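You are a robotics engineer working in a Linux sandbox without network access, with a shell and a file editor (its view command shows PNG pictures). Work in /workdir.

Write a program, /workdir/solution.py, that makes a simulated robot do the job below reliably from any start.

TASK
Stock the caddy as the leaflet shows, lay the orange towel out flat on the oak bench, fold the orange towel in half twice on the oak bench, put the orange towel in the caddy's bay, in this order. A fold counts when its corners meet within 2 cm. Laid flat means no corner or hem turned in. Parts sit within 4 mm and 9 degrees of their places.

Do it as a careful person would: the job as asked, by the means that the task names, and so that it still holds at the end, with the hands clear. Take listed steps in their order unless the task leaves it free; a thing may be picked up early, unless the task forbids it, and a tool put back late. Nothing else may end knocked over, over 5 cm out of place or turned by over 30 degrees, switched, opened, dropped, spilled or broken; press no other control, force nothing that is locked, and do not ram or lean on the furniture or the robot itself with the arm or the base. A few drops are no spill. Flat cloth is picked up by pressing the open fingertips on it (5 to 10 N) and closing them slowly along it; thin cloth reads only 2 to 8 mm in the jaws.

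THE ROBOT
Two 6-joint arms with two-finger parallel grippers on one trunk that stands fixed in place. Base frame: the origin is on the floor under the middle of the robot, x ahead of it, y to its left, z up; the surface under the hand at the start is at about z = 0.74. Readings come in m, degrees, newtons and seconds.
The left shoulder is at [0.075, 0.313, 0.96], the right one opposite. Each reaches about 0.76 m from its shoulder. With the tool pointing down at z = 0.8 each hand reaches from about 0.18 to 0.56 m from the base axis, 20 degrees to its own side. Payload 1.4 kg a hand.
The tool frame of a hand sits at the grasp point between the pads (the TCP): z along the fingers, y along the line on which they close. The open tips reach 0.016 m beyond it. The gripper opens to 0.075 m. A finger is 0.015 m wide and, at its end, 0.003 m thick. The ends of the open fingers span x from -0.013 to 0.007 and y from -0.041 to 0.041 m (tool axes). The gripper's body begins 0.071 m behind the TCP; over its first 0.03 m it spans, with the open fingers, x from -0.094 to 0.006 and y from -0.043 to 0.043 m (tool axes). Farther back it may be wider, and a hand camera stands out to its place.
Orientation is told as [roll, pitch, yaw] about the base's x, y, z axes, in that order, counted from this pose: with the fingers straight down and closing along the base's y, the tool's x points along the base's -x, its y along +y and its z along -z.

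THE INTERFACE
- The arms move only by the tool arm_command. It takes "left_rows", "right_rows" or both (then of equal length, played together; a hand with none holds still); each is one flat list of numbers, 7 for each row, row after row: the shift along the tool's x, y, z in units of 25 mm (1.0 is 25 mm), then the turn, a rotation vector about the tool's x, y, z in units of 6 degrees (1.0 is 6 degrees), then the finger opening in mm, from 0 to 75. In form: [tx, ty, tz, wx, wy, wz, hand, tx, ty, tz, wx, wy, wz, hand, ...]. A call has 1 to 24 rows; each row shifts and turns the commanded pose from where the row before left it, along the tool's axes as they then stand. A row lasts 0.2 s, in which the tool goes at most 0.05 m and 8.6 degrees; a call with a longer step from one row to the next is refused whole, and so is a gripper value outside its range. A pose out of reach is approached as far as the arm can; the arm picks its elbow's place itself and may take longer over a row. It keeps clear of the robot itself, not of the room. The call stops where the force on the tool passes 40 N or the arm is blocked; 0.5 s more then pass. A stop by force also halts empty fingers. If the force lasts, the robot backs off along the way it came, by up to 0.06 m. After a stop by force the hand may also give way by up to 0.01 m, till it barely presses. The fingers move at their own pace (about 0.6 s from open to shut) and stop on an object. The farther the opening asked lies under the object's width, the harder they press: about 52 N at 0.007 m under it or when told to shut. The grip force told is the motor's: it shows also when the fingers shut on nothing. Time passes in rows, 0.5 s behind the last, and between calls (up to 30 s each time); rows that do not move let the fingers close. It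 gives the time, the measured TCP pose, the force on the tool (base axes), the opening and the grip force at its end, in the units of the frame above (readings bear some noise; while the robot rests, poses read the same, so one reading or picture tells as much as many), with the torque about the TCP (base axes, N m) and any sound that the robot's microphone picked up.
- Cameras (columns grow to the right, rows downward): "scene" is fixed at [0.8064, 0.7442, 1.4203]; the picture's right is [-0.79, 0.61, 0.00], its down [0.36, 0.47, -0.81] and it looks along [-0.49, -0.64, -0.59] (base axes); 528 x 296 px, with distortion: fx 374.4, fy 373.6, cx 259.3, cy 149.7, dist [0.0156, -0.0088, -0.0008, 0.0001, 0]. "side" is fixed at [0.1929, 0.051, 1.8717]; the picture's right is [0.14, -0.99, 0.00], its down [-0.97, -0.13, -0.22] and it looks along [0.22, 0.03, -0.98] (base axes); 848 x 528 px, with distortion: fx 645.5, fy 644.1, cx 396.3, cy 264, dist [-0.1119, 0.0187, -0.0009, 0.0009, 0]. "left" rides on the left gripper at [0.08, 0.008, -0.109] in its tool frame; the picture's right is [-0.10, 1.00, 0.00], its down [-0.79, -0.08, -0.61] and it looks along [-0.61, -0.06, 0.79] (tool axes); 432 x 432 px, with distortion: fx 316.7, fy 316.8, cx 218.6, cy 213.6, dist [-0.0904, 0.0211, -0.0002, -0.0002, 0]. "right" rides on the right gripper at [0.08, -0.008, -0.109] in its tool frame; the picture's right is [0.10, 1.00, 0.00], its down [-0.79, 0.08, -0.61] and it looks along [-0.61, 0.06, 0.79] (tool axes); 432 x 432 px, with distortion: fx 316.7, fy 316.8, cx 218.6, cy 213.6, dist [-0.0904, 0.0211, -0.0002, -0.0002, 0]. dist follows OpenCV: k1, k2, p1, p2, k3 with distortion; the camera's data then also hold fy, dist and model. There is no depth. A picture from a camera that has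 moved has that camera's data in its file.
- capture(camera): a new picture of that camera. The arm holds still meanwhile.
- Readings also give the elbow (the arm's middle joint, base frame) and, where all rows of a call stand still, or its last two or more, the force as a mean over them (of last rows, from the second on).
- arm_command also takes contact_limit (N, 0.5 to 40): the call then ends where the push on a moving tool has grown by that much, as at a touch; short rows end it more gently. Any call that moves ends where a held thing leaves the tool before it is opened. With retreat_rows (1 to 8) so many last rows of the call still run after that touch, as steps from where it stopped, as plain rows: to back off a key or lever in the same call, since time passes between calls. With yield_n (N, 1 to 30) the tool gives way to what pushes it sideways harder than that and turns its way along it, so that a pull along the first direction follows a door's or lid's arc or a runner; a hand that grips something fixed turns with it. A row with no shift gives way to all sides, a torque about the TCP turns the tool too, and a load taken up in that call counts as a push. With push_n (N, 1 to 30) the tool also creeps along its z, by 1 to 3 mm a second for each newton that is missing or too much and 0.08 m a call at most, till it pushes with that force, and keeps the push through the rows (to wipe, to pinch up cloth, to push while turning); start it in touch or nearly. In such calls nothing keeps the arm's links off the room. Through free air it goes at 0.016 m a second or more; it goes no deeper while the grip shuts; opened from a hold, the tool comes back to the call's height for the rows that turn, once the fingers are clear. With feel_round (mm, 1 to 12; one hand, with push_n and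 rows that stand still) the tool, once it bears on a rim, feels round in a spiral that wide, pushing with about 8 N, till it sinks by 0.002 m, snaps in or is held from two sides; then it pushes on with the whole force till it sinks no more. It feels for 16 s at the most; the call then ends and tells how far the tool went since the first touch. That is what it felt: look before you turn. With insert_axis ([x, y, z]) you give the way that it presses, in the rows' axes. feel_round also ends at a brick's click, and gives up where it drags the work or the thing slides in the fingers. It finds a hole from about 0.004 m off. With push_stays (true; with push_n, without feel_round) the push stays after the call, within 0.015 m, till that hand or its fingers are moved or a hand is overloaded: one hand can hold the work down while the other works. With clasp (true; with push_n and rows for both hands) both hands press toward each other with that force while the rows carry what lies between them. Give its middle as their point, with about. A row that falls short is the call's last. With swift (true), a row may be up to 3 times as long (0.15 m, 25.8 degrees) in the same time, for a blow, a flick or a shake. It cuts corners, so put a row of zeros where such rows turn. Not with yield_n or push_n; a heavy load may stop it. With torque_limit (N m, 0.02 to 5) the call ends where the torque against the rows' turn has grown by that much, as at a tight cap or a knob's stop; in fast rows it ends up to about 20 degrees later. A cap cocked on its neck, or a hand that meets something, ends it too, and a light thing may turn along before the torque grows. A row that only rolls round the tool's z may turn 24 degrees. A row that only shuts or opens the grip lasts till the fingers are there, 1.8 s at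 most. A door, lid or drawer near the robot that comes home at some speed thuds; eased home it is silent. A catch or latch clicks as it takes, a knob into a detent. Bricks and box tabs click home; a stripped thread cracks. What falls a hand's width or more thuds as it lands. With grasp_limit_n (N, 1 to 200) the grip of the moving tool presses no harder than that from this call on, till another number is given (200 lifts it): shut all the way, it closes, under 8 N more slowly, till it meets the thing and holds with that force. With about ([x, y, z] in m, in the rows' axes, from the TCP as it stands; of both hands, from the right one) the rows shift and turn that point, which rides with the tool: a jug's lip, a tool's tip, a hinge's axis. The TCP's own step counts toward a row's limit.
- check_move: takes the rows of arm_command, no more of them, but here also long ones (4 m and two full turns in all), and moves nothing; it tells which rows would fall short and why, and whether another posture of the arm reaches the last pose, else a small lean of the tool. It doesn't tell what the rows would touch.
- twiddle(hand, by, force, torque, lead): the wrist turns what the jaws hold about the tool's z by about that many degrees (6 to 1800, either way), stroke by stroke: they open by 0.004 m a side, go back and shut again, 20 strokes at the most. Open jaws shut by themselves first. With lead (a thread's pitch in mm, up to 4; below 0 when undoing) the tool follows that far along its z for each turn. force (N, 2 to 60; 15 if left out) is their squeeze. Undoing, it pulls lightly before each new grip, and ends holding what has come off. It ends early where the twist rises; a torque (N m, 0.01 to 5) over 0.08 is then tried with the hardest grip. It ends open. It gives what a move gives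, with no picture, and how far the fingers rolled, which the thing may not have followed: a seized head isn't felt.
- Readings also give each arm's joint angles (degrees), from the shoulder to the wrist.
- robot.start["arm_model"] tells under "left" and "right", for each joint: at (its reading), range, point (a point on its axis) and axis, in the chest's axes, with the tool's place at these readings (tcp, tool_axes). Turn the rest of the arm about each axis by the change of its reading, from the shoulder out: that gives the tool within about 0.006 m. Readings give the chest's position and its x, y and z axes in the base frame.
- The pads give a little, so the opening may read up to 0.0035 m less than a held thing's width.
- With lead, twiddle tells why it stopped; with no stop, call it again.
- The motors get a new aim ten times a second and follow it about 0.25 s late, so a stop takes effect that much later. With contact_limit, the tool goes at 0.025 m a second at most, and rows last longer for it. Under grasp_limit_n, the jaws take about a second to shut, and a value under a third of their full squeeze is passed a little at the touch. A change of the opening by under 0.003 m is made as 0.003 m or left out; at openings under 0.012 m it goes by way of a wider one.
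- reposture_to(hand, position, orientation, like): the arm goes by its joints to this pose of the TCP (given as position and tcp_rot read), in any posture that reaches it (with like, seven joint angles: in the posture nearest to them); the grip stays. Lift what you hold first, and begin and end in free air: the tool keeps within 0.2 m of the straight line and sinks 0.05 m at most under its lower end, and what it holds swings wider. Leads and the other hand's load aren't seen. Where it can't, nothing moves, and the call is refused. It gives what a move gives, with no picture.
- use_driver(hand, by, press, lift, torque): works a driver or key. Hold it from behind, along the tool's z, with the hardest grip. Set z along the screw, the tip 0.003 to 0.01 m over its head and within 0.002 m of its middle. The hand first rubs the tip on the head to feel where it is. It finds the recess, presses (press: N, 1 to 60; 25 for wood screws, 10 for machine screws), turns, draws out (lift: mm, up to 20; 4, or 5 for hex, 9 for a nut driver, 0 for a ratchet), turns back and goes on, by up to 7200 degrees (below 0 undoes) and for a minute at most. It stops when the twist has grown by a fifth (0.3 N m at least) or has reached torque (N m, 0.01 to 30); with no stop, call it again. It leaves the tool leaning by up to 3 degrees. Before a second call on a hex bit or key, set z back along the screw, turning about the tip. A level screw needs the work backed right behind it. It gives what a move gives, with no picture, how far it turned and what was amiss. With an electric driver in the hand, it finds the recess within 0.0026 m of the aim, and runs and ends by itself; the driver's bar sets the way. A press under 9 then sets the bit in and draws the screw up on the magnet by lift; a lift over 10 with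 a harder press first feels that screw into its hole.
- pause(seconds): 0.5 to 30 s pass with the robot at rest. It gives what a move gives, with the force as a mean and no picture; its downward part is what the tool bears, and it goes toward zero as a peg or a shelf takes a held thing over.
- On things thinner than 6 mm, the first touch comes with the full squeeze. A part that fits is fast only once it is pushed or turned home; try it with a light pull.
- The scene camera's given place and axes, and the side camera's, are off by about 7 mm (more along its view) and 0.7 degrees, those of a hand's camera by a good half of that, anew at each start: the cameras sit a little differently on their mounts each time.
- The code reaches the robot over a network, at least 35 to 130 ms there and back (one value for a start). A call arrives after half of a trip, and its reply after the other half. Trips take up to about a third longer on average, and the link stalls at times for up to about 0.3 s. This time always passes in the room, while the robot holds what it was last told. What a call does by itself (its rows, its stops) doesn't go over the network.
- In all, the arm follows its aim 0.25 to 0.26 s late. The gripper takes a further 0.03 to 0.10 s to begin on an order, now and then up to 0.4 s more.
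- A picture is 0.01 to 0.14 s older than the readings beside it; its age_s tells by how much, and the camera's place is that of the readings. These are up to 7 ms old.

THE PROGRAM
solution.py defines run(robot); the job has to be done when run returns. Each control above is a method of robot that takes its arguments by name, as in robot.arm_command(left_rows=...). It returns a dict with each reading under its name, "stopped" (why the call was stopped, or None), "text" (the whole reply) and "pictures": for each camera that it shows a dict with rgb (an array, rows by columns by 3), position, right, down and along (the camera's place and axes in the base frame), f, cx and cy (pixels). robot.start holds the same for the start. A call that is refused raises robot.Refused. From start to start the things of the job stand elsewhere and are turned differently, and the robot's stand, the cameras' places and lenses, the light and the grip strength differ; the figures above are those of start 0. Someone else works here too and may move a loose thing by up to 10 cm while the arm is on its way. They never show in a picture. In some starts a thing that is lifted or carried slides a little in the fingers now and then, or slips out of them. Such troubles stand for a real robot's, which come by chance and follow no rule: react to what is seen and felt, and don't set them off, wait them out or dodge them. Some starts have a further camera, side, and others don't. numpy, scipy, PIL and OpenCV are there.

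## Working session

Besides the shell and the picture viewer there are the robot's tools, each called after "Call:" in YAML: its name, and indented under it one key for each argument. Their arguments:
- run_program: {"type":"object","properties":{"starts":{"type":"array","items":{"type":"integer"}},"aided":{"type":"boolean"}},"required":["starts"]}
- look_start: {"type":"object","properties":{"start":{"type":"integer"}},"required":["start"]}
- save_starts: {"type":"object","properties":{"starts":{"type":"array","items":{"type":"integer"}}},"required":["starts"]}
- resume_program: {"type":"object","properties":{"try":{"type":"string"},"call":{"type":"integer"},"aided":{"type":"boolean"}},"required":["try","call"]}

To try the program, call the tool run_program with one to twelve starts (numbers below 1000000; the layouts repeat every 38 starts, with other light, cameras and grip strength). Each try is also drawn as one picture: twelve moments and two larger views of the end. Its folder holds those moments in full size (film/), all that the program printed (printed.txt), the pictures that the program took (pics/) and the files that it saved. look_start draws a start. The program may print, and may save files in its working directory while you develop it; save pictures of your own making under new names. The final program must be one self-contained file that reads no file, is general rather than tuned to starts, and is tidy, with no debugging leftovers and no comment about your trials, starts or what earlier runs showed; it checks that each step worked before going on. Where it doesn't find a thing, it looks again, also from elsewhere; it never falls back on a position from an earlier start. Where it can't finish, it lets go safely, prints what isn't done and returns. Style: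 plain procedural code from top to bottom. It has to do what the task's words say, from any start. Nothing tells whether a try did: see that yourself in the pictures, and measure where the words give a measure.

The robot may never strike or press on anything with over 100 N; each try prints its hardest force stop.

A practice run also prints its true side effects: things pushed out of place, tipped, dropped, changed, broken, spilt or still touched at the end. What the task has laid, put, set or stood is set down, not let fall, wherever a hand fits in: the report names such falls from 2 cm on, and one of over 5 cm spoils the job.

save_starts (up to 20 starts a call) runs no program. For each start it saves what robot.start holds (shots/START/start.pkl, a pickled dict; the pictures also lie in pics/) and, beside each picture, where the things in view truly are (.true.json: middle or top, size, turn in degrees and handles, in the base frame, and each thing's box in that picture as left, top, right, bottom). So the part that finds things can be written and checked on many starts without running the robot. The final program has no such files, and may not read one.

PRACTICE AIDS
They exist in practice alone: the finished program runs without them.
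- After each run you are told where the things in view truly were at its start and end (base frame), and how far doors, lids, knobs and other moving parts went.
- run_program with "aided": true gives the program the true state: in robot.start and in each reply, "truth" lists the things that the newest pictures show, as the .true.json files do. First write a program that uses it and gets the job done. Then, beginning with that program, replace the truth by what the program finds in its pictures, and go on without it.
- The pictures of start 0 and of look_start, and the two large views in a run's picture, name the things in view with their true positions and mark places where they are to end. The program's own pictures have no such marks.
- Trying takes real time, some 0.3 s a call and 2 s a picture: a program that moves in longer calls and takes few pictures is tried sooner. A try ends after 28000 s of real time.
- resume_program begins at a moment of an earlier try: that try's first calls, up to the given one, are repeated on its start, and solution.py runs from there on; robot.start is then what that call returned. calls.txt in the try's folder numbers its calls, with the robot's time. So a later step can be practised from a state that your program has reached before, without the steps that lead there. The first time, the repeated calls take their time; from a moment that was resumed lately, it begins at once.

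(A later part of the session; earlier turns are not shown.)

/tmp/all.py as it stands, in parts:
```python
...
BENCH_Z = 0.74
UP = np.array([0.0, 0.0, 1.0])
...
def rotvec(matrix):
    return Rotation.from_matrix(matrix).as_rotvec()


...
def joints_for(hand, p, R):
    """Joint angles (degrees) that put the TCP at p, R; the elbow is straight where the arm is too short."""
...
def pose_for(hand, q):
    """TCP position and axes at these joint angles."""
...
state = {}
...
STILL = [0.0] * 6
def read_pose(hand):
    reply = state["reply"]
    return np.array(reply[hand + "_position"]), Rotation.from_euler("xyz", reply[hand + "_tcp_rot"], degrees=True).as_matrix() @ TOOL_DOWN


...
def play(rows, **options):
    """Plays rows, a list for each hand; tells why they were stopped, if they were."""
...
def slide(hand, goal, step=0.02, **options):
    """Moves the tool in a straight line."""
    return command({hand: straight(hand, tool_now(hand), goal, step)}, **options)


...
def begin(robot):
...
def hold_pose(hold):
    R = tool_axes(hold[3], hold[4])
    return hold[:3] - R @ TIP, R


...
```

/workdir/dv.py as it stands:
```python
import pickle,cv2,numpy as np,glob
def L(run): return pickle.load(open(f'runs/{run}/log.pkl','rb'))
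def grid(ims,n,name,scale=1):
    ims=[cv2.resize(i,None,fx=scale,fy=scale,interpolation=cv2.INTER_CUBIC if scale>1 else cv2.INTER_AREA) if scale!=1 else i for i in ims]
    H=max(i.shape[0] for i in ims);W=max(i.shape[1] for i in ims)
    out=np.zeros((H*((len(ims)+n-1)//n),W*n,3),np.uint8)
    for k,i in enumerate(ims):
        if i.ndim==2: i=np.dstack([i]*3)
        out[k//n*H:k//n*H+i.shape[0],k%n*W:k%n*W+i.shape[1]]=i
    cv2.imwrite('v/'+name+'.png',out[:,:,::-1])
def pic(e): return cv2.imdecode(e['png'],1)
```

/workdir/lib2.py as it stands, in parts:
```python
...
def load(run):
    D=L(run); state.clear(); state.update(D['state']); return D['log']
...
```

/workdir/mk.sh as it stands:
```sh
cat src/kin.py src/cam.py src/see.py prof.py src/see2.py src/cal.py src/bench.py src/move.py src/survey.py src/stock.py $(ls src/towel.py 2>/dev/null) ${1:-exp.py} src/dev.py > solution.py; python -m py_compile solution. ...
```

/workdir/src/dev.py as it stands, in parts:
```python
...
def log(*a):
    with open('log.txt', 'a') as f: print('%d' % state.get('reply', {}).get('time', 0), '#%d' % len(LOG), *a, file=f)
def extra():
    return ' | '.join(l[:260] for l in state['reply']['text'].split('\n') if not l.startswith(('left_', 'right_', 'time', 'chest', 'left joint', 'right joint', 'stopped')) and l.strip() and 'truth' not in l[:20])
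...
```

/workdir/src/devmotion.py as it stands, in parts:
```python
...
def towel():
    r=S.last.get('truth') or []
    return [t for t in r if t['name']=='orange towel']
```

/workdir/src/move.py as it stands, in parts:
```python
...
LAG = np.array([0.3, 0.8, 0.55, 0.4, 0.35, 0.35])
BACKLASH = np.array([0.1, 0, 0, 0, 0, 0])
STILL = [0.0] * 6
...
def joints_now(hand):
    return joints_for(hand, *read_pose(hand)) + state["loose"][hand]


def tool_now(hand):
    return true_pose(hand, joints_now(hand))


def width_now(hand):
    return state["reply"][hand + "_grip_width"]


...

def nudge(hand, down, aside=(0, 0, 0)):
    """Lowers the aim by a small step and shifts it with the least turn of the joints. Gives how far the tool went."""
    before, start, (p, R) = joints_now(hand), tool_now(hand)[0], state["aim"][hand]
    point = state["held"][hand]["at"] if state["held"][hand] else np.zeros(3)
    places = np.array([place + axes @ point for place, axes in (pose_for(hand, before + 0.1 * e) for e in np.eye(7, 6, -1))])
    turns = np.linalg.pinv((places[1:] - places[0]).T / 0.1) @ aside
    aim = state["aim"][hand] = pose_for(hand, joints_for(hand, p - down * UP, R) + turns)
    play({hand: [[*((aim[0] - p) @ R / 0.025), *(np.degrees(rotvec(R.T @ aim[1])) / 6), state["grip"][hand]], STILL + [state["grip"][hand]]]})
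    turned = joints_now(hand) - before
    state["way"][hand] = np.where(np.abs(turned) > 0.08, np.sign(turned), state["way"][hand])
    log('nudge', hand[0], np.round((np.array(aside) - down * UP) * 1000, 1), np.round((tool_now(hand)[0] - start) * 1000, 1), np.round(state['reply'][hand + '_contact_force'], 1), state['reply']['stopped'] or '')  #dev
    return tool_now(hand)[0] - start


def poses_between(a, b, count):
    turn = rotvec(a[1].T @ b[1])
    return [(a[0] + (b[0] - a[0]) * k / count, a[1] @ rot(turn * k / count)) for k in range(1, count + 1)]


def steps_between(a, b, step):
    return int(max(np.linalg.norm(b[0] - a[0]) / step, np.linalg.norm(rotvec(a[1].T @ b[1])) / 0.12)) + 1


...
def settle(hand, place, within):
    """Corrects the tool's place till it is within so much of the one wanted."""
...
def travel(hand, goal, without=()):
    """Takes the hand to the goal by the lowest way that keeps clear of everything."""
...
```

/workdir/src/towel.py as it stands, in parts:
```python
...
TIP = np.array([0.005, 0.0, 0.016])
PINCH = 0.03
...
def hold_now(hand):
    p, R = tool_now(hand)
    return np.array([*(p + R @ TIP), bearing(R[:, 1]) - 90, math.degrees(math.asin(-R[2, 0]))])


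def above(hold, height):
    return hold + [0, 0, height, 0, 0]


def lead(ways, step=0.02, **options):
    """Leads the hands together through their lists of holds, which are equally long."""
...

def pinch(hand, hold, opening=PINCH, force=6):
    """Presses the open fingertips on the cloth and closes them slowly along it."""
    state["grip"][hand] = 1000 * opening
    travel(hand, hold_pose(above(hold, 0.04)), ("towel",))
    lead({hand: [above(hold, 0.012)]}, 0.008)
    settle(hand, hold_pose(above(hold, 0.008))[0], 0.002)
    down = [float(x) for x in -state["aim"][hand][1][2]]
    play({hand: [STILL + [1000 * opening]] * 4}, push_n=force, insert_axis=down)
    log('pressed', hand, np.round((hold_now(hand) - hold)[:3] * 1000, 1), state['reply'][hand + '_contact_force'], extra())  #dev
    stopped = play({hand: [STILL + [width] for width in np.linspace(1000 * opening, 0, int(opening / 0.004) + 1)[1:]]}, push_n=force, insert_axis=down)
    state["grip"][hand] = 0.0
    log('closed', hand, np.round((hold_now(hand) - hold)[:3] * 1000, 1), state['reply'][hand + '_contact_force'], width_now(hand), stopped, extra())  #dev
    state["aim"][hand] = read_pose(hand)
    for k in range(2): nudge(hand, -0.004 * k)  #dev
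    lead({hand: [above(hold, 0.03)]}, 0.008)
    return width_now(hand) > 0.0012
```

Call:
run_program:
  starts: [2,8,12,16,35,36,9]
  aided: true

```text
start 2: the program ran to its end; ended at 137 s after 84 calls; force stops 0; side effects: none; picture: runs/014_start2/film.png
truly, at the start (base frame, m): grey cleaning caddy middle [0.507, -0.415, 0.754], turned -79.0 degrees; blue screen spray middle [0.488, 0.375, 0.808], turned -86.0 degrees; red air blower middle [0.413, 0.368, 0.808], turned -86.0 degrees; white swab tube middle [0.428, 0.297, 0.787], turned -86.0 degrees; yellow key brush middle [0.512, 0.277, 0.798], turned 142.0 degrees; green gel tub middle [0.318, 0.361, 0.772], turned -86.0 degrees; purple lube bottle middle [0.301, 0.287, 0.786], turned -86.0 degrees; pink keycap puller middle [0.363, 0.292, 0.798], turned -86.0 degrees; orange towel middle [0.391, 0.036, 0.758], its own corners [[0.355, 0.076, 0.743], [0.303, -0.049, 0.748], [0.511, -0.017, 0.743], [0.448, 0.17, 0.744]], 39% lying open; oak bench top [0.607, -0.02, 0.74], turned -90.0 degrees; caddy's bay top [0.45, -0.426, 0.746], turned -79.0 degrees; beige supplies tray middle [0.396, 0.332, 0.746], turned -86.0 degrees
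truly, at the end (base frame, m): grey cleaning caddy middle [0.507, -0.415, 0.754], turned -79.0 degrees; blue screen spray middle [0.488, 0.375, 0.808], turned -86.0 degrees; red air blower middle [0.413, 0.368, 0.808], turned -86.0 degrees; white swab tube middle [0.428, 0.297, 0.787], turned -86.0 degrees; yellow key brush middle [0.512, 0.277, 0.798], turned 142.0 degrees; green gel tub middle [0.318, 0.361, 0.772], turned -86.0 degrees; purple lube bottle middle [0.301, 0.287, 0.786], turned -86.0 degrees; pink keycap puller middle [0.363, 0.292, 0.798], turned -86.0 degrees; orange towel middle [0.416, 0.178, 0.753], its own corners [[0.327, 0.231, 0.743], [0.319, 0.047, 0.743], [0.399, 0.257, 0.795], [0.608, 0.22, 0.743]], 44% lying open; oak bench top [0.607, -0.02, 0.74], turned -90.0 degrees; caddy's bay top [0.45, -0.426, 0.746], turned -79.0 degrees; beige supplies tray middle [0.396, 0.332, 0.746], turned -86.0 degrees; light tiles lead middle [0.442, -0.687, 1.012]; light tiles plug middle [0.5, -0.673, 1.0], turned -180.0 degrees

start 8: the program ran to its end; ended at 129 s after 83 calls; force stops 0; side effects: none; picture: runs/014_start8/film.png
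truly, at the start (base frame, m): grey cleaning caddy middle [0.414, -0.446, 0.754], turned -95.0 degrees; blue screen spray middle [0.488, 0.322, 0.808], turned -93.0 degrees; red air blower middle [0.413, 0.324, 0.808], turned -93.0 degrees; white swab tube middle [0.419, 0.252, 0.787], turned -93.0 degrees; yellow key brush middle [0.492, 0.251, 0.798], turned -108.0 degrees; green gel tub middle [0.318, 0.329, 0.772], turned -93.0 degrees; purple lube bottle middle [0.291, 0.258, 0.786], turned -93.0 degrees; pink keycap puller middle [0.354, 0.255, 0.798], turned -93.0 degrees; orange towel middle [0.341, 0.014, 0.757], its own corners [[0.293, 0.04, 0.743], [0.279, -0.092, 0.753], [0.469, -0.011, 0.743], [0.359, 0.17, 0.744]], 41% lying open; oak bench top [0.557, -0.07, 0.74], turned -90.0 degrees; caddy's bay top [0.356, -0.441, 0.746], turned -95.0 degrees; beige supplies tray middle [0.391, 0.291, 0.746], turned -93.0 degrees; caddy leaflet middle [0.741, -0.097, 0.873], turned -102.0 degrees
truly, at the end (base frame, m): grey cleaning caddy middle [0.414, -0.446, 0.754], turned -95.0 degrees; blue screen spray middle [0.488, 0.322, 0.808], turned -93.0 degrees; red air blower middle [0.413, 0.324, 0.808], turned -93.0 degrees; white swab tube middle [0.419, 0.252, 0.787], turned -92.0 degrees; yellow key brush middle [0.492, 0.251, 0.798], turned -108.0 degrees; green gel tub middle [0.318, 0.329, 0.772], turned -93.0 degrees; purple lube bottle middle [0.291, 0.258, 0.786], turned -93.0 degrees; pink keycap puller middle [0.354, 0.255, 0.798], turned -93.0 degrees; orange towel middle [0.443, 0.174, 0.759], its own corners [[0.378, 0.243, 0.765], [0.412, 0.109, 0.743], [0.504, 0.142, 0.743], [0.627, 0.217, 0.746]], 33% lying open; oak bench top [0.557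, -0.07, 0.74], turned -90.0 degrees; caddy's bay top [0.356, -0.441, 0.746], turned -95.0 degrees; beige supplies tray middle [0.391, 0.291, 0.746], turned -93.0 degrees; light tiles lead middle [0.392, -0.737, 1.012]; light tiles plug middle [0.45, -0.723, 1.0], turned -180.0 degrees

start 12: the program ran to its end; ended at 139 s after 87 calls; force stops 0; side effects: none; picture: runs/014_start12/film.png
truly, at the start (base frame, m): grey cleaning caddy middle [0.472, -0.315, 0.754], turned -90.0 degrees; blue screen spray middle [0.529, 0.396, 0.808], turned -103.0 degrees; red air blower middle [0.456, 0.411, 0.808], turned -103.0 degrees; white swab tube middle [0.449, 0.339, 0.787], turned -103.0 degrees; yellow key brush middle [0.64, 0.346, 0.794], turned 19.0 degrees; green gel tub middle [0.363, 0.432, 0.772], turned -103.0 degrees; purple lube bottle middle [0.325, 0.367, 0.786], turned -103.0 degrees; pink keycap puller middle [0.386, 0.353, 0.798], turned -103.0 degrees; orange towel middle [0.451, 0.13, 0.756], its own corners [[0.409, 0.166, 0.743], [0.388, 0.025, 0.747], [0.578, 0.088, 0.743], [0.524, 0.277, 0.76]], 44% lying open; oak bench top [0.658, 0.03, 0.74], turned -90.0 degrees; caddy's bay top [0.413, -0.316, 0.746], turned -90.0 degrees; beige supplies tray middle [0.429, 0.382, 0.746], turned -103.0 degrees
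truly, at the end (base frame, m): grey cleaning caddy middle [0.472, -0.315, 0.754], turned -90.0 degrees; blue screen spray middle [0.529, 0.396, 0.808], turned -103.0 degrees; red air blower middle [0.456, 0.411, 0.808], turned -103.0 degrees; white swab tube middle [0.449, 0.339, 0.787], turned -103.0 degrees; yellow key brush middle [0.64, 0.346, 0.794], turned 19.0 degrees; green gel tub middle [0.363, 0.432, 0.772], turned -103.0 degrees; purple lube bottle middle [0.325, 0.367, 0.786], turned -103.0 degrees; pink keycap puller middle [0.386, 0.353, 0.798], turned -103.0 degrees; orange towel middle [0.43, 0.182, 0.75], its own corners [[0.325, 0.175, 0.751], [0.325, 0.13, 0.744], [0.485, 0.221, 0.743], [0.631, 0.207, 0.779]], 49% lying open; oak bench top [0.658, 0.03, 0.74], turned -90.0 degrees; caddy's bay top [0.413, -0.316, 0.746], turned -90.0 degrees; beige supplies tray middle [0.429, 0.382, 0.746], turned -103.0 degrees; light tiles lead middle [0.492, -0.637, 1.012]; light tiles plug middle [0.55, -0.623, 1.0], turned -180.0 degrees

start 16: the program ran to its end; ended at 742 s after 491 calls; force stops 0; side effects: none; picture: runs/014_start16/film.png
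truly, at the start (base frame, m): grey cleaning caddy middle [0.461, -0.405, 0.754], turned -104.0 degrees; blue screen spray middle [0.474, 0.333, 0.808], turned -98.0 degrees; red air blower middle [0.399, 0.341, 0.808], turned -98.0 degrees; white swab tube middle [0.399, 0.269, 0.787], turned -98.0 degrees; yellow key brush middle [0.565, 0.28, 0.794], turned -75.0 degrees; green gel tub middle [0.305, 0.355, 0.772], turned -98.0 degrees; purple lube bottle middle [0.272, 0.287, 0.786], turned -98.0 degrees; pink keycap puller middle [0.335, 0.278, 0.798], turned -98.0 degrees; orange towel middle [0.398, 0.02, 0.758], its own corners [[0.376, 0.066, 0.743], [0.29, -0.033, 0.751], [0.491, -0.07, 0.743], [0.505, 0.116, 0.744]], 37% lying open; oak bench top [0.607, -0.02, 0.74], turned -90.0 degrees; caddy's bay top [0.405, -0.39, 0.746], turned -104.0 degrees; beige supplies tray middle [0.375, 0.311, 0.746], turned -98.0 degrees
truly, at the end (base frame, m): grey cleaning caddy middle [0.461, -0.404, 0.754], turned -104.0 degrees; blue screen spray middle [0.612, -0.352, 0.81], turned 154.0 degrees; red air blower middle [0.595, -0.414, 0.81], turned -170.0 degrees; white swab tube middle [0.581, -0.472, 0.789], turned 55.0 degrees; yellow key brush middle [0.567, -0.527, 0.8], turned 166.0 degrees; green gel tub middle [0.552, -0.361, 0.774], turned 161.0 degrees; purple lube bottle middle [0.531, -0.434, 0.788], turned -104.0 degrees; pink keycap puller middle [0.519, -0.49, 0.8], turned 131.0 degrees; orange towel middle [0.398, 0.02, 0.758], its own corners [[0.376, 0.066, 0.743], [0.29, -0.033, 0.751], [0.491, -0.07, 0.743], [0.505, 0.116, 0.744]], 37% lying open; oak bench top [0.607, -0.02, 0.74], turned -90.0 degrees; caddy's bay top [0.404, -0.39, 0.746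], turned -104.0 degrees; beige supplies tray middle [0.375, 0.311, 0.746], turned -98.0 degrees; light tiles lead middle [0.442, -0.687, 1.012]; light tiles plug middle [0.5, -0.673, 1.0], turned -180.0 degrees

start 35: the program ran to its end; ended at 602 s after 416 calls; force stops 0; side effects: none; picture: runs/014_start35/film.png
truly, at the start (base frame, m): grey cleaning caddy middle [0.455, -0.198, 0.754], turned -4.0 degrees; blue screen spray middle [0.522, 0.362, 0.808], turned -89.0 degrees; red air blower middle [0.448, 0.359, 0.808], turned -89.0 degrees; white swab tube middle [0.458, 0.287, 0.787], turned -89.0 degrees; yellow key brush middle [0.632, 0.306, 0.794], turned -163.0 degrees; green gel tub middle [0.353, 0.358, 0.772], turned -89.0 degrees; purple lube bottle middle [0.33, 0.286, 0.786], turned -89.0 degrees; pink keycap puller middle [0.393, 0.287, 0.798], turned -89.0 degrees; orange towel middle [0.483, 0.093, 0.758], its own corners [[0.45, 0.14, 0.743], [0.387, 0.013, 0.748], [0.599, 0.037, 0.743], [0.561, 0.221, 0.745]], 40% lying open; oak bench top [0.658, 0.03, 0.74], turned -90.0 degrees; caddy's bay top [0.45, -0.256, 0.746], turned -4.0 degrees; beige supplies tray middle [0.428, 0.325, 0.746], turned -89.0 degrees
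truly, at the end (base frame, m): grey cleaning caddy middle [0.455, -0.198, 0.754], turned -4.0 degrees; blue screen spray middle [0.378, -0.059, 0.81], turned 154.0 degrees; red air blower middle [0.441, -0.064, 0.81], turned -139.0 degrees; white swab tube middle [0.502, -0.068, 0.789], turned 169.0 degrees; yellow key brush middle [0.558, -0.073, 0.8], turned 119.0 degrees; green gel tub middle [0.398, -0.117, 0.774], turned 81.0 degrees; purple lube bottle middle [0.471, -0.122, 0.788], turned -150.0 degrees; pink keycap puller middle [0.529, -0.126, 0.8], turned -167.0 degrees; orange towel middle [0.483, 0.093, 0.758], its own corners [[0.45, 0.14, 0.743], [0.387, 0.013, 0.748], [0.599, 0.037, 0.743], [0.561, 0.221, 0.745]], 40% lying open; oak bench top [0.658, 0.03, 0.74], turned -90.0 degrees; caddy's bay top [0.45, -0.256, 0.746], turned -4.0 degrees; beige supplies tray middle [0.428, 0.325, 0.746], turned -89.0 degrees; light tiles lead middle [0.492, -0.637, 1.012]; light tiles plug middle [0.55, -0.623, 1.0], turned -180.0 degrees

start 36: the program ran to its end; ended at 647 s after 420 calls; force stops 0; side effects: none; picture: runs/014_start36/film.png
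truly, at the start (base frame, m): grey cleaning caddy middle [0.455, -0.452, 0.754], turned -87.0 degrees; blue screen spray middle [0.495, 0.318, 0.808], turned -80.0 degrees; red air blower middle [0.421, 0.303, 0.808], turned -80.0 degrees; white swab tube middle [0.444, 0.234, 0.787], turned -80.0 degrees; yellow key brush middle [0.507, 0.247, 0.798], turned -80.0 degrees; green gel tub middle [0.328, 0.287, 0.772], turned -80.0 degrees; purple lube bottle middle [0.318, 0.212, 0.786], turned -80.0 degrees; pink keycap puller middle [0.38, 0.223, 0.798], turned -80.0 degrees; orange towel middle [0.394, 0.018, 0.759], its own corners [[0.365, 0.064, 0.743], [0.302, -0.059, 0.748], [0.509, -0.044, 0.743], [0.455, 0.153, 0.743]], 39% lying open; oak bench top [0.607, -0.07, 0.74], turned -90.0 degrees; caddy's bay top [0.397, -0.455, 0.746], turned -87.0 degrees; beige supplies tray middle [0.408, 0.266, 0.746], turned -80.0 degrees
truly, at the end (base frame, m): grey cleaning caddy middle [0.455, -0.452, 0.754], turned -87.0 degrees; blue screen spray middle [0.584, -0.359, 0.81], turned -147.0 degrees; red air blower middle [0.588, -0.421, 0.81], turned -166.0 degrees; white swab tube middle [0.589, -0.484, 0.789], turned 123.0 degrees; yellow key brush middle [0.593, -0.539, 0.8], turned -172.0 degrees; green gel tub middle [0.529, -0.385, 0.774], turned 140.0 degrees; purple lube bottle middle [0.533, -0.46, 0.788], turned 162.0 degrees; pink keycap puller middle [0.536, -0.517, 0.8], turned 178.0 degrees; orange towel middle [0.394, 0.018, 0.759], its own corners [[0.365, 0.064, 0.743], [0.302, -0.059, 0.748], [0.509, -0.044, 0.743], [0.455, 0.153, 0.743]], 39% lying open; oak bench top [0.607, -0.07, 0.74], turned -90.0 degrees; caddy's bay top [0.397, -0.455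, 0.746], turned -87.0 degrees; beige supplies tray middle [0.408, 0.266, 0.746], turned -80.0 degrees; light tiles lead middle [0.442, -0.737, 1.012]; light tiles plug middle [0.5, -0.723, 1.0], turned -180.0 degrees

start 9: the program ran to its end; ended at 631 s after 438 calls; force stops 0; side effects: none; picture: runs/014_start9/film.png
truly, at the start (base frame, m): grey cleaning caddy middle [0.554, -0.425, 0.754], turned -1.0 degrees; blue screen spray middle [0.599, 0.278, 0.808], turned -89.0 degrees; red air blower middle [0.524, 0.275, 0.808], turned -89.0 degrees; white swab tube middle [0.535, 0.203, 0.787], turned -89.0 degrees; yellow key brush middle [0.699, 0.154, 0.794], turned 41.0 degrees; green gel tub middle [0.429, 0.272, 0.772], turned -89.0 degrees; purple lube bottle middle [0.407, 0.2, 0.786], turned -89.0 degrees; pink keycap puller middle [0.47, 0.201, 0.798], turned -89.0 degrees; orange towel middle [0.514, -0.069, 0.757], its own corners [[0.481, -0.027, 0.743], [0.419, -0.149, 0.748], [0.634, -0.136, 0.743], [0.588, 0.075, 0.744]], 41% lying open; oak bench top [0.707, -0.12, 0.74], turned -90.0 degrees; caddy's bay top [0.553, -0.483, 0.746], turned -1.0 degrees; beige supplies tray middle [0.505, 0.24, 0.746], turned -89.0 degrees
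truly, at the end (base frame, m): grey cleaning caddy middle [0.553, -0.425, 0.754], turned -1.0 degrees; blue screen spray middle [0.468, -0.29, 0.81], turned -177.0 degrees; red air blower middle [0.531, -0.292, 0.81], turned -150.0 degrees; white swab tube middle [0.593, -0.294, 0.789], turned -170.0 degrees; yellow key brush middle [0.648, -0.294, 0.8], turned -55.0 degrees; green gel tub middle [0.49, -0.349, 0.774], turned 102.0 degrees; purple lube bottle middle [0.563, -0.35, 0.788], turned 83.0 degrees; pink keycap puller middle [0.623, -0.349, 0.8], turned -144.0 degrees; orange towel middle [0.514, -0.069, 0.757], its own corners [[0.481, -0.027, 0.743], [0.419, -0.149, 0.748], [0.634, -0.136, 0.743], [0.588, 0.075, 0.744]], 41% lying open; oak bench top [0.707, -0.12, 0.74], turned -90.0 degrees; caddy's bay top [0.552, -0.483, 0.746], turned -1.0 degrees; beige supplies tray middle [0.505, 0.24, 0.746], turned -89.0 degrees
```

```bash
cd /workdir; grep -A3 ' feel ' runs/014_start16/log.txt | cut -c1-330 | head -12; grep -h ' feel ' runs/014_start{9,16,35,36}/log.txt | cut -c1-50; sed -n '/TOWEL start/,/TOWEL pinched/p' runs/014_start2/log.txt | grep -v travel | cut -c1-260
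```

```text
217 #35 feel [ 5.2 -4.3 -4.9] [-3.6, 0.5, 4.8] None the right tool went since the first touch: [-0.0106, 0.0042, -0.0015]
218 #35 nudge r [0. 0. 0.] [-0.1  0.   0.1] [-2.2 -0.7  5.4] 
219 #35 nudge r [0. 0. 2.] [-0.2 -0.1  0.1] [-2.6 -1.1  5.4] 
220 #35 nudge r [0. 0. 2.] [-3.4  2.4 -4.1] [-1.6 -1.7  2.7] 
--
312 #46 feel [ 8.9 -2.9 -2.9] [0.4, 1.1, 4.4] None the right tool went since the first touch: [-0.0007, -0.0009, -0.0012]
313 #46 nudge r [0. 0. 0.] [-0.1 -0.1  0.1] [-0.1  0.8  3.1] 
314 #46 nudge r [0. 0. 2.] [0. 0. 0.] [-0.3  0.5  3. ] 
315 #46 nudge r [0. 0. 2.] [-0.1 -0.   0.1] [-0.1  0.9  3.2] 
--
346 #48 feel [  0.1  -1.4 -19. ] [-1.4, -0.9, 4.9] None the right tool went since the first touch: [-0.0024, 0.0008, 0.0001]
347 #48 nudge r [0. 0. 0.] [ 0.1 -0.   0.1] [-1.2 -0.3  5.3] 
437 #66 feel [12.4 -1.1 -3.6] [0.7, -0.3, 7.5] Non
217 #35 feel [ 5.2 -4.3 -4.9] [-3.6, 0.5, 4.8] Non
312 #46 feel [ 8.9 -2.9 -2.9] [0.4, 1.1, 4.4] None
346 #48 feel [  0.1  -1.4 -19. ] [-1.4, -0.9, 4.9]
472 #66 feel [ -2.3   1.1 -21.6] [0.2, 0.3, 6.1] N
46 #15 TOWEL start [[355, 76, 743], [303, -49, 748], [511, -17, 743], [448, 170, 744]] 0.39 0.8 
46 #15 hold left [ 0.441  0.142  0.743  3.619 20.   ] 15.8
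46 #15 hold right [ 0.489  0.001  0.743 33.619 20.   ] 15.8
64 #15 move l 13  [0.4391 0.1422 0.7947] [-1.5 -0.2 -5. ] 30.2  
65 #15 move l 4  [0.441  0.143  0.7725] [0.3 0.6 0.8] 30.2  
66 #15 nudge l [-0.3 -0.6 -4. ] [-0.6  0.1 -3.9] [ 0.3 -0.5  0.9] 
68 #15 pressed left [-0.3  0.4  1.1] [-2.1, 0.0, 4.4] 
71 #15 closed left [ 6.4 -2.6  0.1] [-3.7, 1.7, 8.3] 0.0036 None 
72 #15 nudge l [0. 0. 0.] [-0.  -0.1 -0. ] [-3.4  1.5  8.8] 
73 #15 nudge l [0. 0. 4.] [-0.1  0.   0.2] [-1.3  0.6  7.7] 
75 #15 move l 5  [0.4358 0.1439 0.7742] [ -4.9   1.4 -15.6] 3.6  
75 #15 PINCH left True 0.0036
78 #16 move r 14  [0.4942 0.0031 0.807 ] [5.7 2.6 7.3] 30.0  
80 #16 move r 6  [ 0.4882 -0.0037  0.769 ] [-0.3 -4.2 -2.8] 30.0  
81 #16 nudge r [ 0.3  4.  -1.2] [-0.5  1.3 -3.1] [-2.2 -1.4  0.4] 
82 #16 nudge r [0.8 3.  1.8] [0.5 0.7 0.2] [-1.7 -1.5  0.3] 
83 #16 nudge r [0.3 2.3 1.6] [0.1 2.3 0.9] [-2.6 -2.6  0.5] 
85 #16 pressed right [2.  1.2 4. ] [-1.5, -0.7, 3.0] 
98 #16 closed right [14.   9.8  2.2] [-1.0, -0.5, 8.4] 0.0 None 
99 #16 nudge r [0. 0. 0.] [0. 0. 0.] [-0.5 -0.6  8.2] 
100 #16 nudge r [0. 0. 4.] [0.1 0.1 0.1] [-2.1 -1.3  7.5] 
102 #16 move r 6  [ 0.4812 -0.0037  0.7654] [ -7.3  -4.3 -24.4] 0.0  
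102 #16 PINCH right False 0.0
102 #17 TOWEL pinched [[355, 76, 743], [302, -49, 747], [498, -9, 743], [441, 154, 743]] 0.39 0.799 
```

```bash
cd /workdir && for s in 8 12; do grep -E 'hold |pressed|closed|PINCH|TOWEL (start|pinched)' runs/014_start$s/log.txt | cut -c1-160; done; sed -n '/^85 #16 pressed/,+1p' runs/014_start2/log.txt >/dev/null; grep -n "" runs/014_start2/calls.txt | sed -n '40,52p' | tr '\n' ';'; cat > t23.py <<'E'
from dv import *
import sys
# run:k for hand views, run:tag:cam for snaps
ims=[]
for a in sys.argv[3:]:
    p=a.split(':'); D=L(p[0])
    if len(p)==2: im=pic(D['log'][int(p[1])])
    else:
        im=cv2.imdecode([s for s in D['snaps'] if s[0]==p[1] and s[1]==p[2]][int(p[3]) if len(p)>3 else 0][2],1)
        if p[2]=='side': im=im[60:492,210:642]
        else: im=cv2.resize(im[20:296,110:386],(432,432),interpolation=cv2.INTER_CUBIC)
    ims.append(im)
grid(ims,int(sys.argv[1]),'a',float(sys.argv[2]))
E
python t23.py 3 1.1 014_start2:15 014_start2:16 014_start2:pinched:side 014_start8:-3 014_start12:-3 014_start2:taut:scene
```

```text
47 #15 TOWEL start [[293, 40, 743], [279, -92, 753], [469, -11, 743], [359, 170, 744]] 0.41 0.805 
47 #15 hold left [ 0.359  0.142  0.743 16.289 20.   ] 15.8
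47 #15 hold right [ 0.444  0.002  0.743 46.289 20.   ] 15.8
70 #15 pressed left [0.8 0.1 1.7] [-1.6, 1.7, 7.4] 
73 #15 closed left [ 5.2 -2.9  1.3] [-1.7, 1.5, 8.5] 0.0034 None 
77 #15 PINCH left True 0.0034
86 #16 pressed right [1.7 0.8 3.5] [-2.2, -1.7, 3.0] 
89 #16 closed right [11.   4.7  1.8] [-2.3, -1.6, 7.1] 0.0 None 
93 #16 PINCH right False 0.0
93 #17 TOWEL pinched [[293, 40, 743], [279, -92, 752], [456, 0, 742], [358, 153, 747]] 0.39 0.801 
52 #17 TOWEL start [[409, 166, 743], [388, 25, 747], [578, 88, 743], [524, 277, 760]] 0.44 0.796 
52 #17 hold left [ 0.516  0.25   0.743  0.945 20.   ] 14.0
52 #17 hold right [ 0.557  0.107  0.743 30.945 38.   ] 13.6
73 #17 pressed left [ 6.1 -1.5  2.9] [-0.5, 0.0, 2.3] 
76 #17 closed left [ 9.9 -1.9  1.6] [-2.2, 0.7, 8.1] 0.0038 None 
79 #17 PINCH left True 0.0037
89 #18 pressed right [2.6 2.3 3.4] [-0.1, -1.1, 2.0] 
97 #18 closed right [21.2 17.2 -0.4] [-2.5, -1.5, 6.9] 0.0 None 
101 #18 PINCH right False 0.0
101 #19 TOWEL pinched [[410, 166, 743], [388, 25, 744], [565, 101, 742], [524, 271, 743]] 0.44 0.794 
40:40 75.2 s capture;41:41 78.7 s arm_command;42:42 80.5 s arm_command;43:43 81.6 s arm_command;44:44 82.6 s arm_command;45:45 83.7 s arm_command;46:46 85.1 s arm_command;47:47 98.1 s arm_command;48:48 99.2 s arm_command;49:49 100.2 s arm_command;50:50 102.0 s arm_command;51:51 102.2 s capture;52:52 102.3 s capture;
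```

View /workdir/v/a.png

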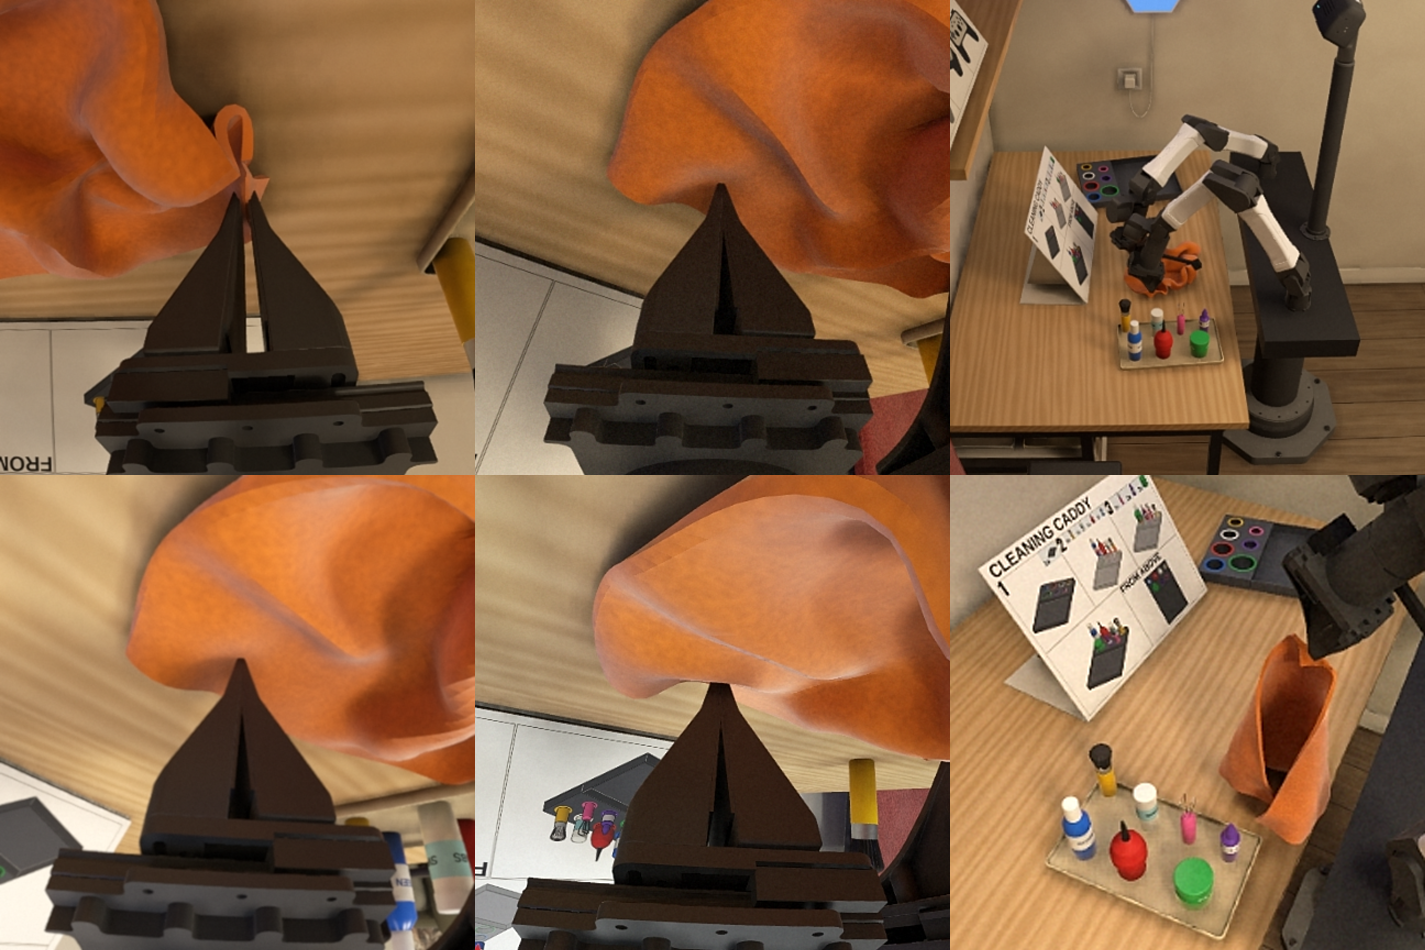

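```bash
cd /workdir && sed -n 1,63p src/devmotion.py | cut -c1-170 | head -5; ls runs/011_start0 runs/009_start4 | head -30; python - <<'E'
from dv import *
for r in ('011_start0','009_start4','008_start0','007_start1'):
    try:
        D=L(r); print(r,type(D),len(D), (D[0].keys() if isinstance(D,list) else D.keys()))
    except Exception as e: print(r,e)
E
head -c 700 runs/011_start0/log.txt
```

```text
import pickle, time
LOG = []
class S: pass
def note(r):
runs/009_start4:
calls.txt
film
film.png
log.pkl
log.txt
pics
printed.txt
solution.py

runs/011_start0:
calls.txt
data.pkl
film
film.png
log.pkl
log.txt
pics
printed.txt
solution.py
011_start0 <class 'dict'> 2 dict_keys(['log', 'state'])
009_start4 <class 'list'> 12 dict_keys(['cam', 'tag', 'pic', 'truth', 'read', 'cmd'])
008_start0 <class 'list'> 8 dict_keys(['cam', 'tag', 'pic', 'truth', 'read', 'cmd'])
007_start1 <class 'list'> 20 dict_keys(['cam', 'tag', 'pic', 'truth', 'read', 'cmd'])
2 #0 pose [ 0.36 -0.2   0.9 ] [19. 21. 97. 61. 90. -1.]
5 #0 cyc[0, 0] [0.2 1.7 3.6] [ 0.29 -0.6  -0.11  0.11 -0.09  0.29] [-0.8  0.7  0.1]
8 #0 cyc[0, 0] [-0.3  1.5  3.2] [ 0.28 -0.6  -0.    0.1  -0.09  0.28] [1.  0.7 0.4]
11 #0 cyc[0, 0] [0.9 1.2 2.5] [ 0.17 -0.53  0.03 -0.2  -0.09  0.17] [0.  0.5 1.8]
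14 #0 cyc[2, 0] [0.8 0.4 3.1] [ 0.06 -0.54 -0.07  0.01 -0.09  0.06] [0.6 1.1 1.1]
16 #0 cyc[1, 0] [-0.9  0.5  2. ] [ 0.16 -0.82  0.57 -0.35 -0.09  0.16] [-1.   1.2  0.6]
19 #0 cyc[-1, 0] [-1.5 -1.4  0.4] [-0.1  -0.6   0.71 -0.31 -0.09 -0.  ] [0.1 0.5 0.5]
22 #0 cyc[0, 2] [-1.6 -1.5  1.1] [-0.1  -0.76  0.76 -0.29 -0.09 -0.1 ] [-1.1  1.   0.7]
25 #0 cyc[0, 1] [-1.6 -2.1  1. ] [-0.19 -0.8   0.8
```

```bash
cd /workdir && cp exp.py exp_t1.py && cat > exp.py <<'E'


def run(robot):
    begin(robot)
    data = []
    hand = 'left'
    def note():
        r = state['reply']
        data.append((joints_for(hand, *state['aim'][hand]), joints_for(hand, *read_pose(hand)), r[hand + '_contact_force'], r[hand + '_moment'], r[hand + '_joint angles']))
    def aim_to(q):
        p, R = state['aim'][hand]; aim = state['aim'][hand] = pose_for(hand, q)
        play({hand: [[*((aim[0] - p) @ R / 0.025), *(np.degrees(rotvec(R.T @ aim[1])) / 6), state['grip'][hand]], STILL + [state['grip'][hand]]]})
        play({hand: [STILL + [state['grip'][hand]]] * 3}); note()
    hand = 'right'
    state['grip'][hand] = 30.0
    slide(hand, hold_pose(np.array([0.36, -0.08, 0.9, 20, 20])))
    slide(hand, hold_pose(np.array([0.36, -0.08, 0.76, 20, 20])))
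    q = joints_for(hand, *state['aim'][hand])
    for k in range(9):
        q = q + [0, 0.6, 0.3, 0, 0, 0]; aim_to(q)
    for j, size in ((1, 1.0), (2, 1.0), (3, 2.0), (0, 1.0), (4, 2.0), (5, 2.0)):
        for s in (0.5, 1, 0, -0.5, -1, 0):
            aim_to(q + size * s * np.eye(6)[j])
    pickle.dump(data, open('data.pkl', 'wb'))
    slide(hand, hold_pose(np.array([0.36, -0.08, 0.85, 20, 20])))
E
sh mk.sh
```

```text
(no output)
```

Call:
run_program:
  starts: [10]
  aided: true

```text
start 10: the program ran to its end; ended at 109 s after 93 calls; force stops 0; side effects: none; picture: runs/015_start10/film.png
truly, at the start (base frame, m): grey cleaning caddy middle [0.499, -0.39, 0.754], turned 2.0 degrees; blue screen spray middle [0.589, 0.33, 0.808], turned -92.0 degrees; red air blower middle [0.514, 0.331, 0.808], turned -92.0 degrees; white swab tube middle [0.521, 0.259, 0.787], turned -92.0 degrees; yellow key brush middle [0.665, 0.284, 0.794], turned 0.0 degrees; green gel tub middle [0.419, 0.335, 0.772], turned -92.0 degrees; purple lube bottle middle [0.393, 0.264, 0.786], turned -92.0 degrees; pink keycap puller middle [0.456, 0.262, 0.798], turned -92.0 degrees; orange towel middle [0.564, 0.062, 0.758], its own corners [[0.528, 0.101, 0.743], [0.453, 0.001, 0.75], [0.699, 0.0, 0.743], [0.65, 0.19, 0.744]], 38% lying open; oak bench top [0.707, -0.02, 0.74], turned -90.0 degrees; caddy's bay top [0.501, -0.448, 0.746], turned 2.0 degrees; beige supplies tray middle [0.493, 0.298, 0.746], turned -92.0 degrees
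truly, at the end (base frame, m): grey cleaning caddy middle [0.499, -0.39, 0.754], turned 2.0 degrees; blue screen spray middle [0.589, 0.33, 0.808], turned -92.0 degrees; red air blower middle [0.514, 0.331, 0.808], turned -92.0 degrees; white swab tube middle [0.521, 0.259, 0.787], turned -92.0 degrees; yellow key brush middle [0.665, 0.284, 0.794], turned 0.0 degrees; green gel tub middle [0.419, 0.335, 0.772], turned -92.0 degrees; purple lube bottle middle [0.393, 0.264, 0.786], turned -92.0 degrees; pink keycap puller middle [0.456, 0.262, 0.798], turned -92.0 degrees; orange towel middle [0.564, 0.062, 0.758], its own corners [[0.528, 0.101, 0.743], [0.453, 0.001, 0.75], [0.699, 0.0, 0.743], [0.65, 0.19, 0.744]], 38% lying open; oak bench top [0.707, -0.02, 0.74], turned -90.0 degrees; caddy's bay top [0.501, -0.448, 0.746], turned 2.0 degrees; beige supplies tray middle [0.493, 0.298, 0.746], turned -92.0 degrees
```

```bash
cd /workdir && tail -3 runs/015_start10/log.txt | cut -c1-200; cat > t24.py <<'E'
exec(open('lib2.py').read())
D=pickle.load(open('runs/015_start10/data.pkl','rb'))
def jac(q):
    p,R=pose_for('right',q); J=[]
    for e in np.eye(6):
        p2,R2=pose_for('right',q+0.01*e); J.append(np.r_[p2-p,rotvec(R2@R.T)]/np.radians(0.01))
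    return np.array(J).T
E=[];T=[]
for a,q,F,M,_ in D:
    tau=-jac(q).T@np.r_[F,M]; E.append(a-q);T.append(tau)
E=np.array(E);T=np.array(T)
for k in list(range(0,27,1)): print(E[k].round(2),T[k].round(2),np.round(D[k][2],1),((pose_for('right',D[k][1])[0]-pose_for('right',D[0][1])[0])*1000).round(1))
for j in range(6): 
    c=np.polyfit(np.radians(E[:,j]),T[:,j],1); print(j,c.round(2),np.std(T[:,j]-np.polyval(c,np.radians(E[:,j]))).round(3))
E
python t24.py
```

```text
4 #0 move r 9  [ 0.3566 -0.079   0.7732] [-2.7  1.3 -3.6] 29.6  
109 #0 move r 8  [ 0.3597 -0.0779  0.8711] [0.4 2.4 4.4] 29.6  
109 #0 END real 129 cpu 1
[-0.08  0.8   0.48 -0.16 -0.01 -0.18] [0.1  0.56 0.51 0.18 0.05 0.07] [0.7 0.  1.3] [0. 0. 0.]
[-0.11  1.01  0.29 -0.11 -0.04 -0.28] [-0.05 -0.   -0.07 -0.07 -0.    0.02] [-0.2  0.   0.2] [-3.9 -2.6 -4.1]
[-0.07  1.17  0.23  0.2  -0.14 -0.2 ] [-0.06  0.7  -0.11 -0.33 -0.01  0.01] [-1.5 -0.9  3.1] [-6.2 -4.4 -7.9]
[-0.06  1.68  0.57  0.16 -0.2  -0.1 ] [ 0.06  1.47  0.62 -0.08  0.07  0.01] [-0.6 -0.6  4.9] [-6.4 -4.5 -8.3]
[-0.08  2.31  0.75  0.24 -0.19 -0.13] [ 0.04  2.34  1.06 -0.11  0.11  0.01] [-0.8 -0.6  7.8] [-6.8 -4.6 -8.5]
[-0.14  2.8   1.15  0.14 -0.11 -0.19] [ 0.09  3.31  1.68 -0.    0.13  0.05] [-0.5 -0.7 10.6] [-7.  -4.6 -8.9]
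[-0.25  3.39  1.46  0.13 -0.1  -0.2 ] [-0.23  3.86  1.96 -0.02  0.05  0.06] [-1.1 -0.1 12.4] [-7.4 -4.  -8.9]
[-0.32  3.88  1.84  0.03 -0.05 -0.19] [ 0.01  4.27  2.   -0.13  0.2   0.09] [-1.2 -1.  14. ] [-7.7 -3.9 -9.3]
[-0.42  4.42  2.04  0.22  0.2  -0.28] [-0.05  5.15  2.57 -0.07  0.21  0.1 ] [-1.1 -0.7 16.7] [-7.8 -4.  -9.9]
[-0.35  4.9   2.01  0.28  0.18 -0.21] [0.06 5.66 3.08 0.13 0.22 0.02] [-0.5 -0.4 17.8] [ -7.6  -4.4 -10.1]
[-0.39  5.24  2.26 -0.04  0.23 -0.27] [-0.12  6.14  3.17  0.01  0.21  0.11] [-1.1 -0.5 19.6] [ -7.7  -4.3 -10.3]
[-0.26  4.31  2.28 -0.12  0.22 -0.25] [-0.23  5.27  3.03  0.21  0.11  0.05] [-0.4  0.5 16.3] [-7.2 -4.9 -9.9]
[-0.34  3.89  2.18 -0.01  0.24 -0.21] [-0.42  4.99  3.12  0.41 -0.02  0.03] [-0.1  1.3 14.9] [-7.4 -4.6 -9.7]
[-0.26  3.49  2.05  0.15  0.19 -0.22] [0.02 4.25 2.27 0.08 0.21 0.05] [-0.5 -0.4 13.4] [-7.2 -4.8 -9.5]
[-0.31  4.41  2.03  0.21  0.29 -0.27] [-0.1   5.31  2.99  0.23  0.12  0.01] [-0.5  0.1 16.4] [ -7.3  -4.9 -10. ]
[-0.29  4.64  2.05  0.81  0.19 -0.22] [-0.42  5.77  3.35  0.32  0.1   0.04] [-0.8  0.9 17.7] [ -7.6  -4.9 -10. ]
[-0.35  4.78  2.31  1.1   0.26 -0.26] [-0.04  5.96  3.12  0.08  0.25  0.09] [-1.  -0.6 19. ] [-7.8 -4.8 -9.9]
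[-0.31  4.53  1.86  0.4   0.2  -0.16] [-0.01  5.47  3.08  0.24  0.23  0.08] [-0.3 -0.2 16.9] [-7.5 -4.8 -9.8]
[-0.38  4.36  1.71 -0.04  0.35 -0.26] [-0.12  4.9   2.24 -0.18  0.18  0.07] [-1.8 -0.9 16.1] [-7.4 -4.6 -9.8]
[-0.31  4.15  1.66 -0.56  0.24 -0.21] [-0.2   4.49  2.   -0.2   0.13  0.03] [-2.  -0.7 14.8] [-7.  -4.5 -9.7]
[-0.43  4.29  2.37 -0.23  0.31 -0.21] [-0.21  6.03  3.8   0.48  0.16  0.06] [ 0.5  1.1 18. ] [-7.5 -4.2 -9.7]
[-0.42  4.34  2.3   0.81  0.31 -0.21] [-0.26  5.27  3.07  0.3   0.06  0.01] [-0.5  0.6 16. ] [-7.7 -4.4 -9.7]
[-0.4   4.37  2.24  1.83  0.3  -0.19] [-0.09  5.61  3.62  0.55  0.15  0.05] [ 0.8  0.9 16.5] [-7.8 -4.6 -9.7]
[-0.34  4.33  2.22 -0.02  0.34 -0.21] [-0.18  5.11  2.56 -0.03  0.18  0.07] [-1.4 -0.4 16.4] [-7.2 -4.8 -9.9]
[-0.35  4.34  2.24 -1.05  0.34 -0.22] [-0.26  5.29  2.88  0.09  0.11  0.04] [-0.9  0.3 16.7] [-7.2 -4.7 -9.8]
[-0.44  4.58  1.78 -1.42  0.39 -0.27] [ 0.05  4.96  2.01 -0.37  0.26  0.05] [-2.3 -1.7 16.9] [-7.4 -4.3 -9.7]
[-0.51  4.49  1.91  0.41  0.45 -0.26] [-0.27  5.42  2.7  -0.01  0.08  0.03] [-1.7 -0.3 17.4] [-7.6 -4.1 -9.8]
0 [40.37  0.14] 0.194
1 [80.7  -0.87] 0.305
2 [83.72 -0.25] 0.355
3 [10.39  0.04] 0.191
4 [6.88 0.11] 0.082
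5 [6.35 0.07] 0.035
```

```bash
cd /workdir && python - <<'E'
s=open('src/move.py').read()
a=s.index("def nudge("); b=s.index("def poses_between")
s=s[:a]+'''def levers(hand, point):
    """How a point of the tool moves for each degree of each joint."""
    q = joints_now(hand)
    places = np.array([p + R @ point for p, R in (pose_for(hand, q + 0.1 * e) for e in np.eye(7, 6, -1))])
    return (places[1:] - places[0]).T / 0.1


def aim_at(hand, q, count=1):
    """Takes the aim to these joint readings in so many rows. Gives how far the tool went."""
    before, start, rows = joints_now(hand), tool_now(hand)[0], []
    count = max(count, steps_between(state["aim"][hand], pose_for(hand, q), 0.03))
    for between in np.linspace(joints_for(hand, *state["aim"][hand]), q, count + 1)[1:]:
        (p, R), aim = state["aim"][hand], pose_for(hand, between)
        rows.append([*((aim[0] - p) @ R / 0.025), *(np.degrees(rotvec(R.T @ aim[1])) / 6), state["grip"][hand]])
        state["aim"][hand] = aim
    play({hand: rows + [STILL + [state["grip"][hand]]]})
    turned = joints_now(hand) - before
    state["way"][hand] = np.where(np.abs(turned) > 0.08, np.sign(turned), state["way"][hand])
    log('nudge', hand[0], np.round((tool_now(hand)[0] - start) * 1000, 1), np.round(state['reply'][hand + '_contact_force'], 1), state['reply']['stopped'] or '')  #dev
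    return tool_now(hand)[0] - start


def nudge(hand, down, aside=(0, 0, 0)):
    """Lowers the aim by a small step and shifts it with the least turn of the joints. Gives how far the tool went."""
    p, R = state["aim"][hand]
    point = state["held"][hand]["at"] if state["held"][hand] else np.zeros(3)
    return aim_at(hand, joints_for(hand, p - down * UP, R) + np.linalg.pinv(levers(hand, point)) @ aside)


def press(hand, point, force):
    """Bears straight down with this force on what the tool's point touches. Gives how far the tool went."""
    turns = -force * np.degrees(levers(hand, point)[2]) / STIFFNESS
    return aim_at(hand, joints_now(hand) + turns + np.clip(turns, -LAG, LAG), 2)


'''+s[b:]
s=s.replace("BACKLASH = ","STIFFNESS = np.radians([80, 80, 80, 10, 10, 10])\nBACKLASH = ",1)
open('src/move.py','w').write(s)
s=open('src/towel.py').read()
s=s[:s.index("def pinch(")]+'''def touch_down(hand, force):
    """Lowers the fingertips in small steps till they rest, then bears on them."""
    for _ in range(8):
        gap = hold_now(hand)[2] - BENCH_Z - 0.003
        if gap < 0.001 or (nudge(hand, min(gap, 0.004))[2] > -0.0008 and gap < 0.003):
            break
    for _ in range(3):
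        if press(hand, TIP, 2.0)[2] > -0.001:
            break
    for _ in range(3):
        if press(hand, TIP, force)[2] > -0.0012:
            break


def pinch(hand, hold, opening=PINCH, force=7):
    """Presses the open fingertips on the cloth and closes them slowly along it."""
    state["grip"][hand] = 1000 * opening
    travel(hand, hold_pose(above(hold, 0.04)), ("towel",))
    lead({hand: [above(hold, 0.012)]}, 0.008)
    settle(hand, hold_pose(above(hold, 0.008))[0], 0.002)
    touch_down(hand, force)
    log('pressed', hand, np.round((hold_now(hand) - hold)[:3] * 1000, 1), state['reply'][hand + '_contact_force'], extra())  #dev
    stopped = play({hand: [STILL + [width] for width in np.linspace(1000 * opening, 0, int(opening / 0.004) + 1)[1:]]})
    state["grip"][hand] = 0.0
    log('closed', hand, np.round((hold_now(hand) - hold)[:3] * 1000, 1), state['reply'][hand + '_contact_force'], width_now(hand), stopped, extra())  #dev
    lead({hand: [above(hold, 0.012)]}, 0.004)
    return width_now(hand) > 0.0012
'''
open('src/towel.py','w').write(s)
E
cp exp_t1.py exp.py; sh mk.sh
```

```text
(no output)
```

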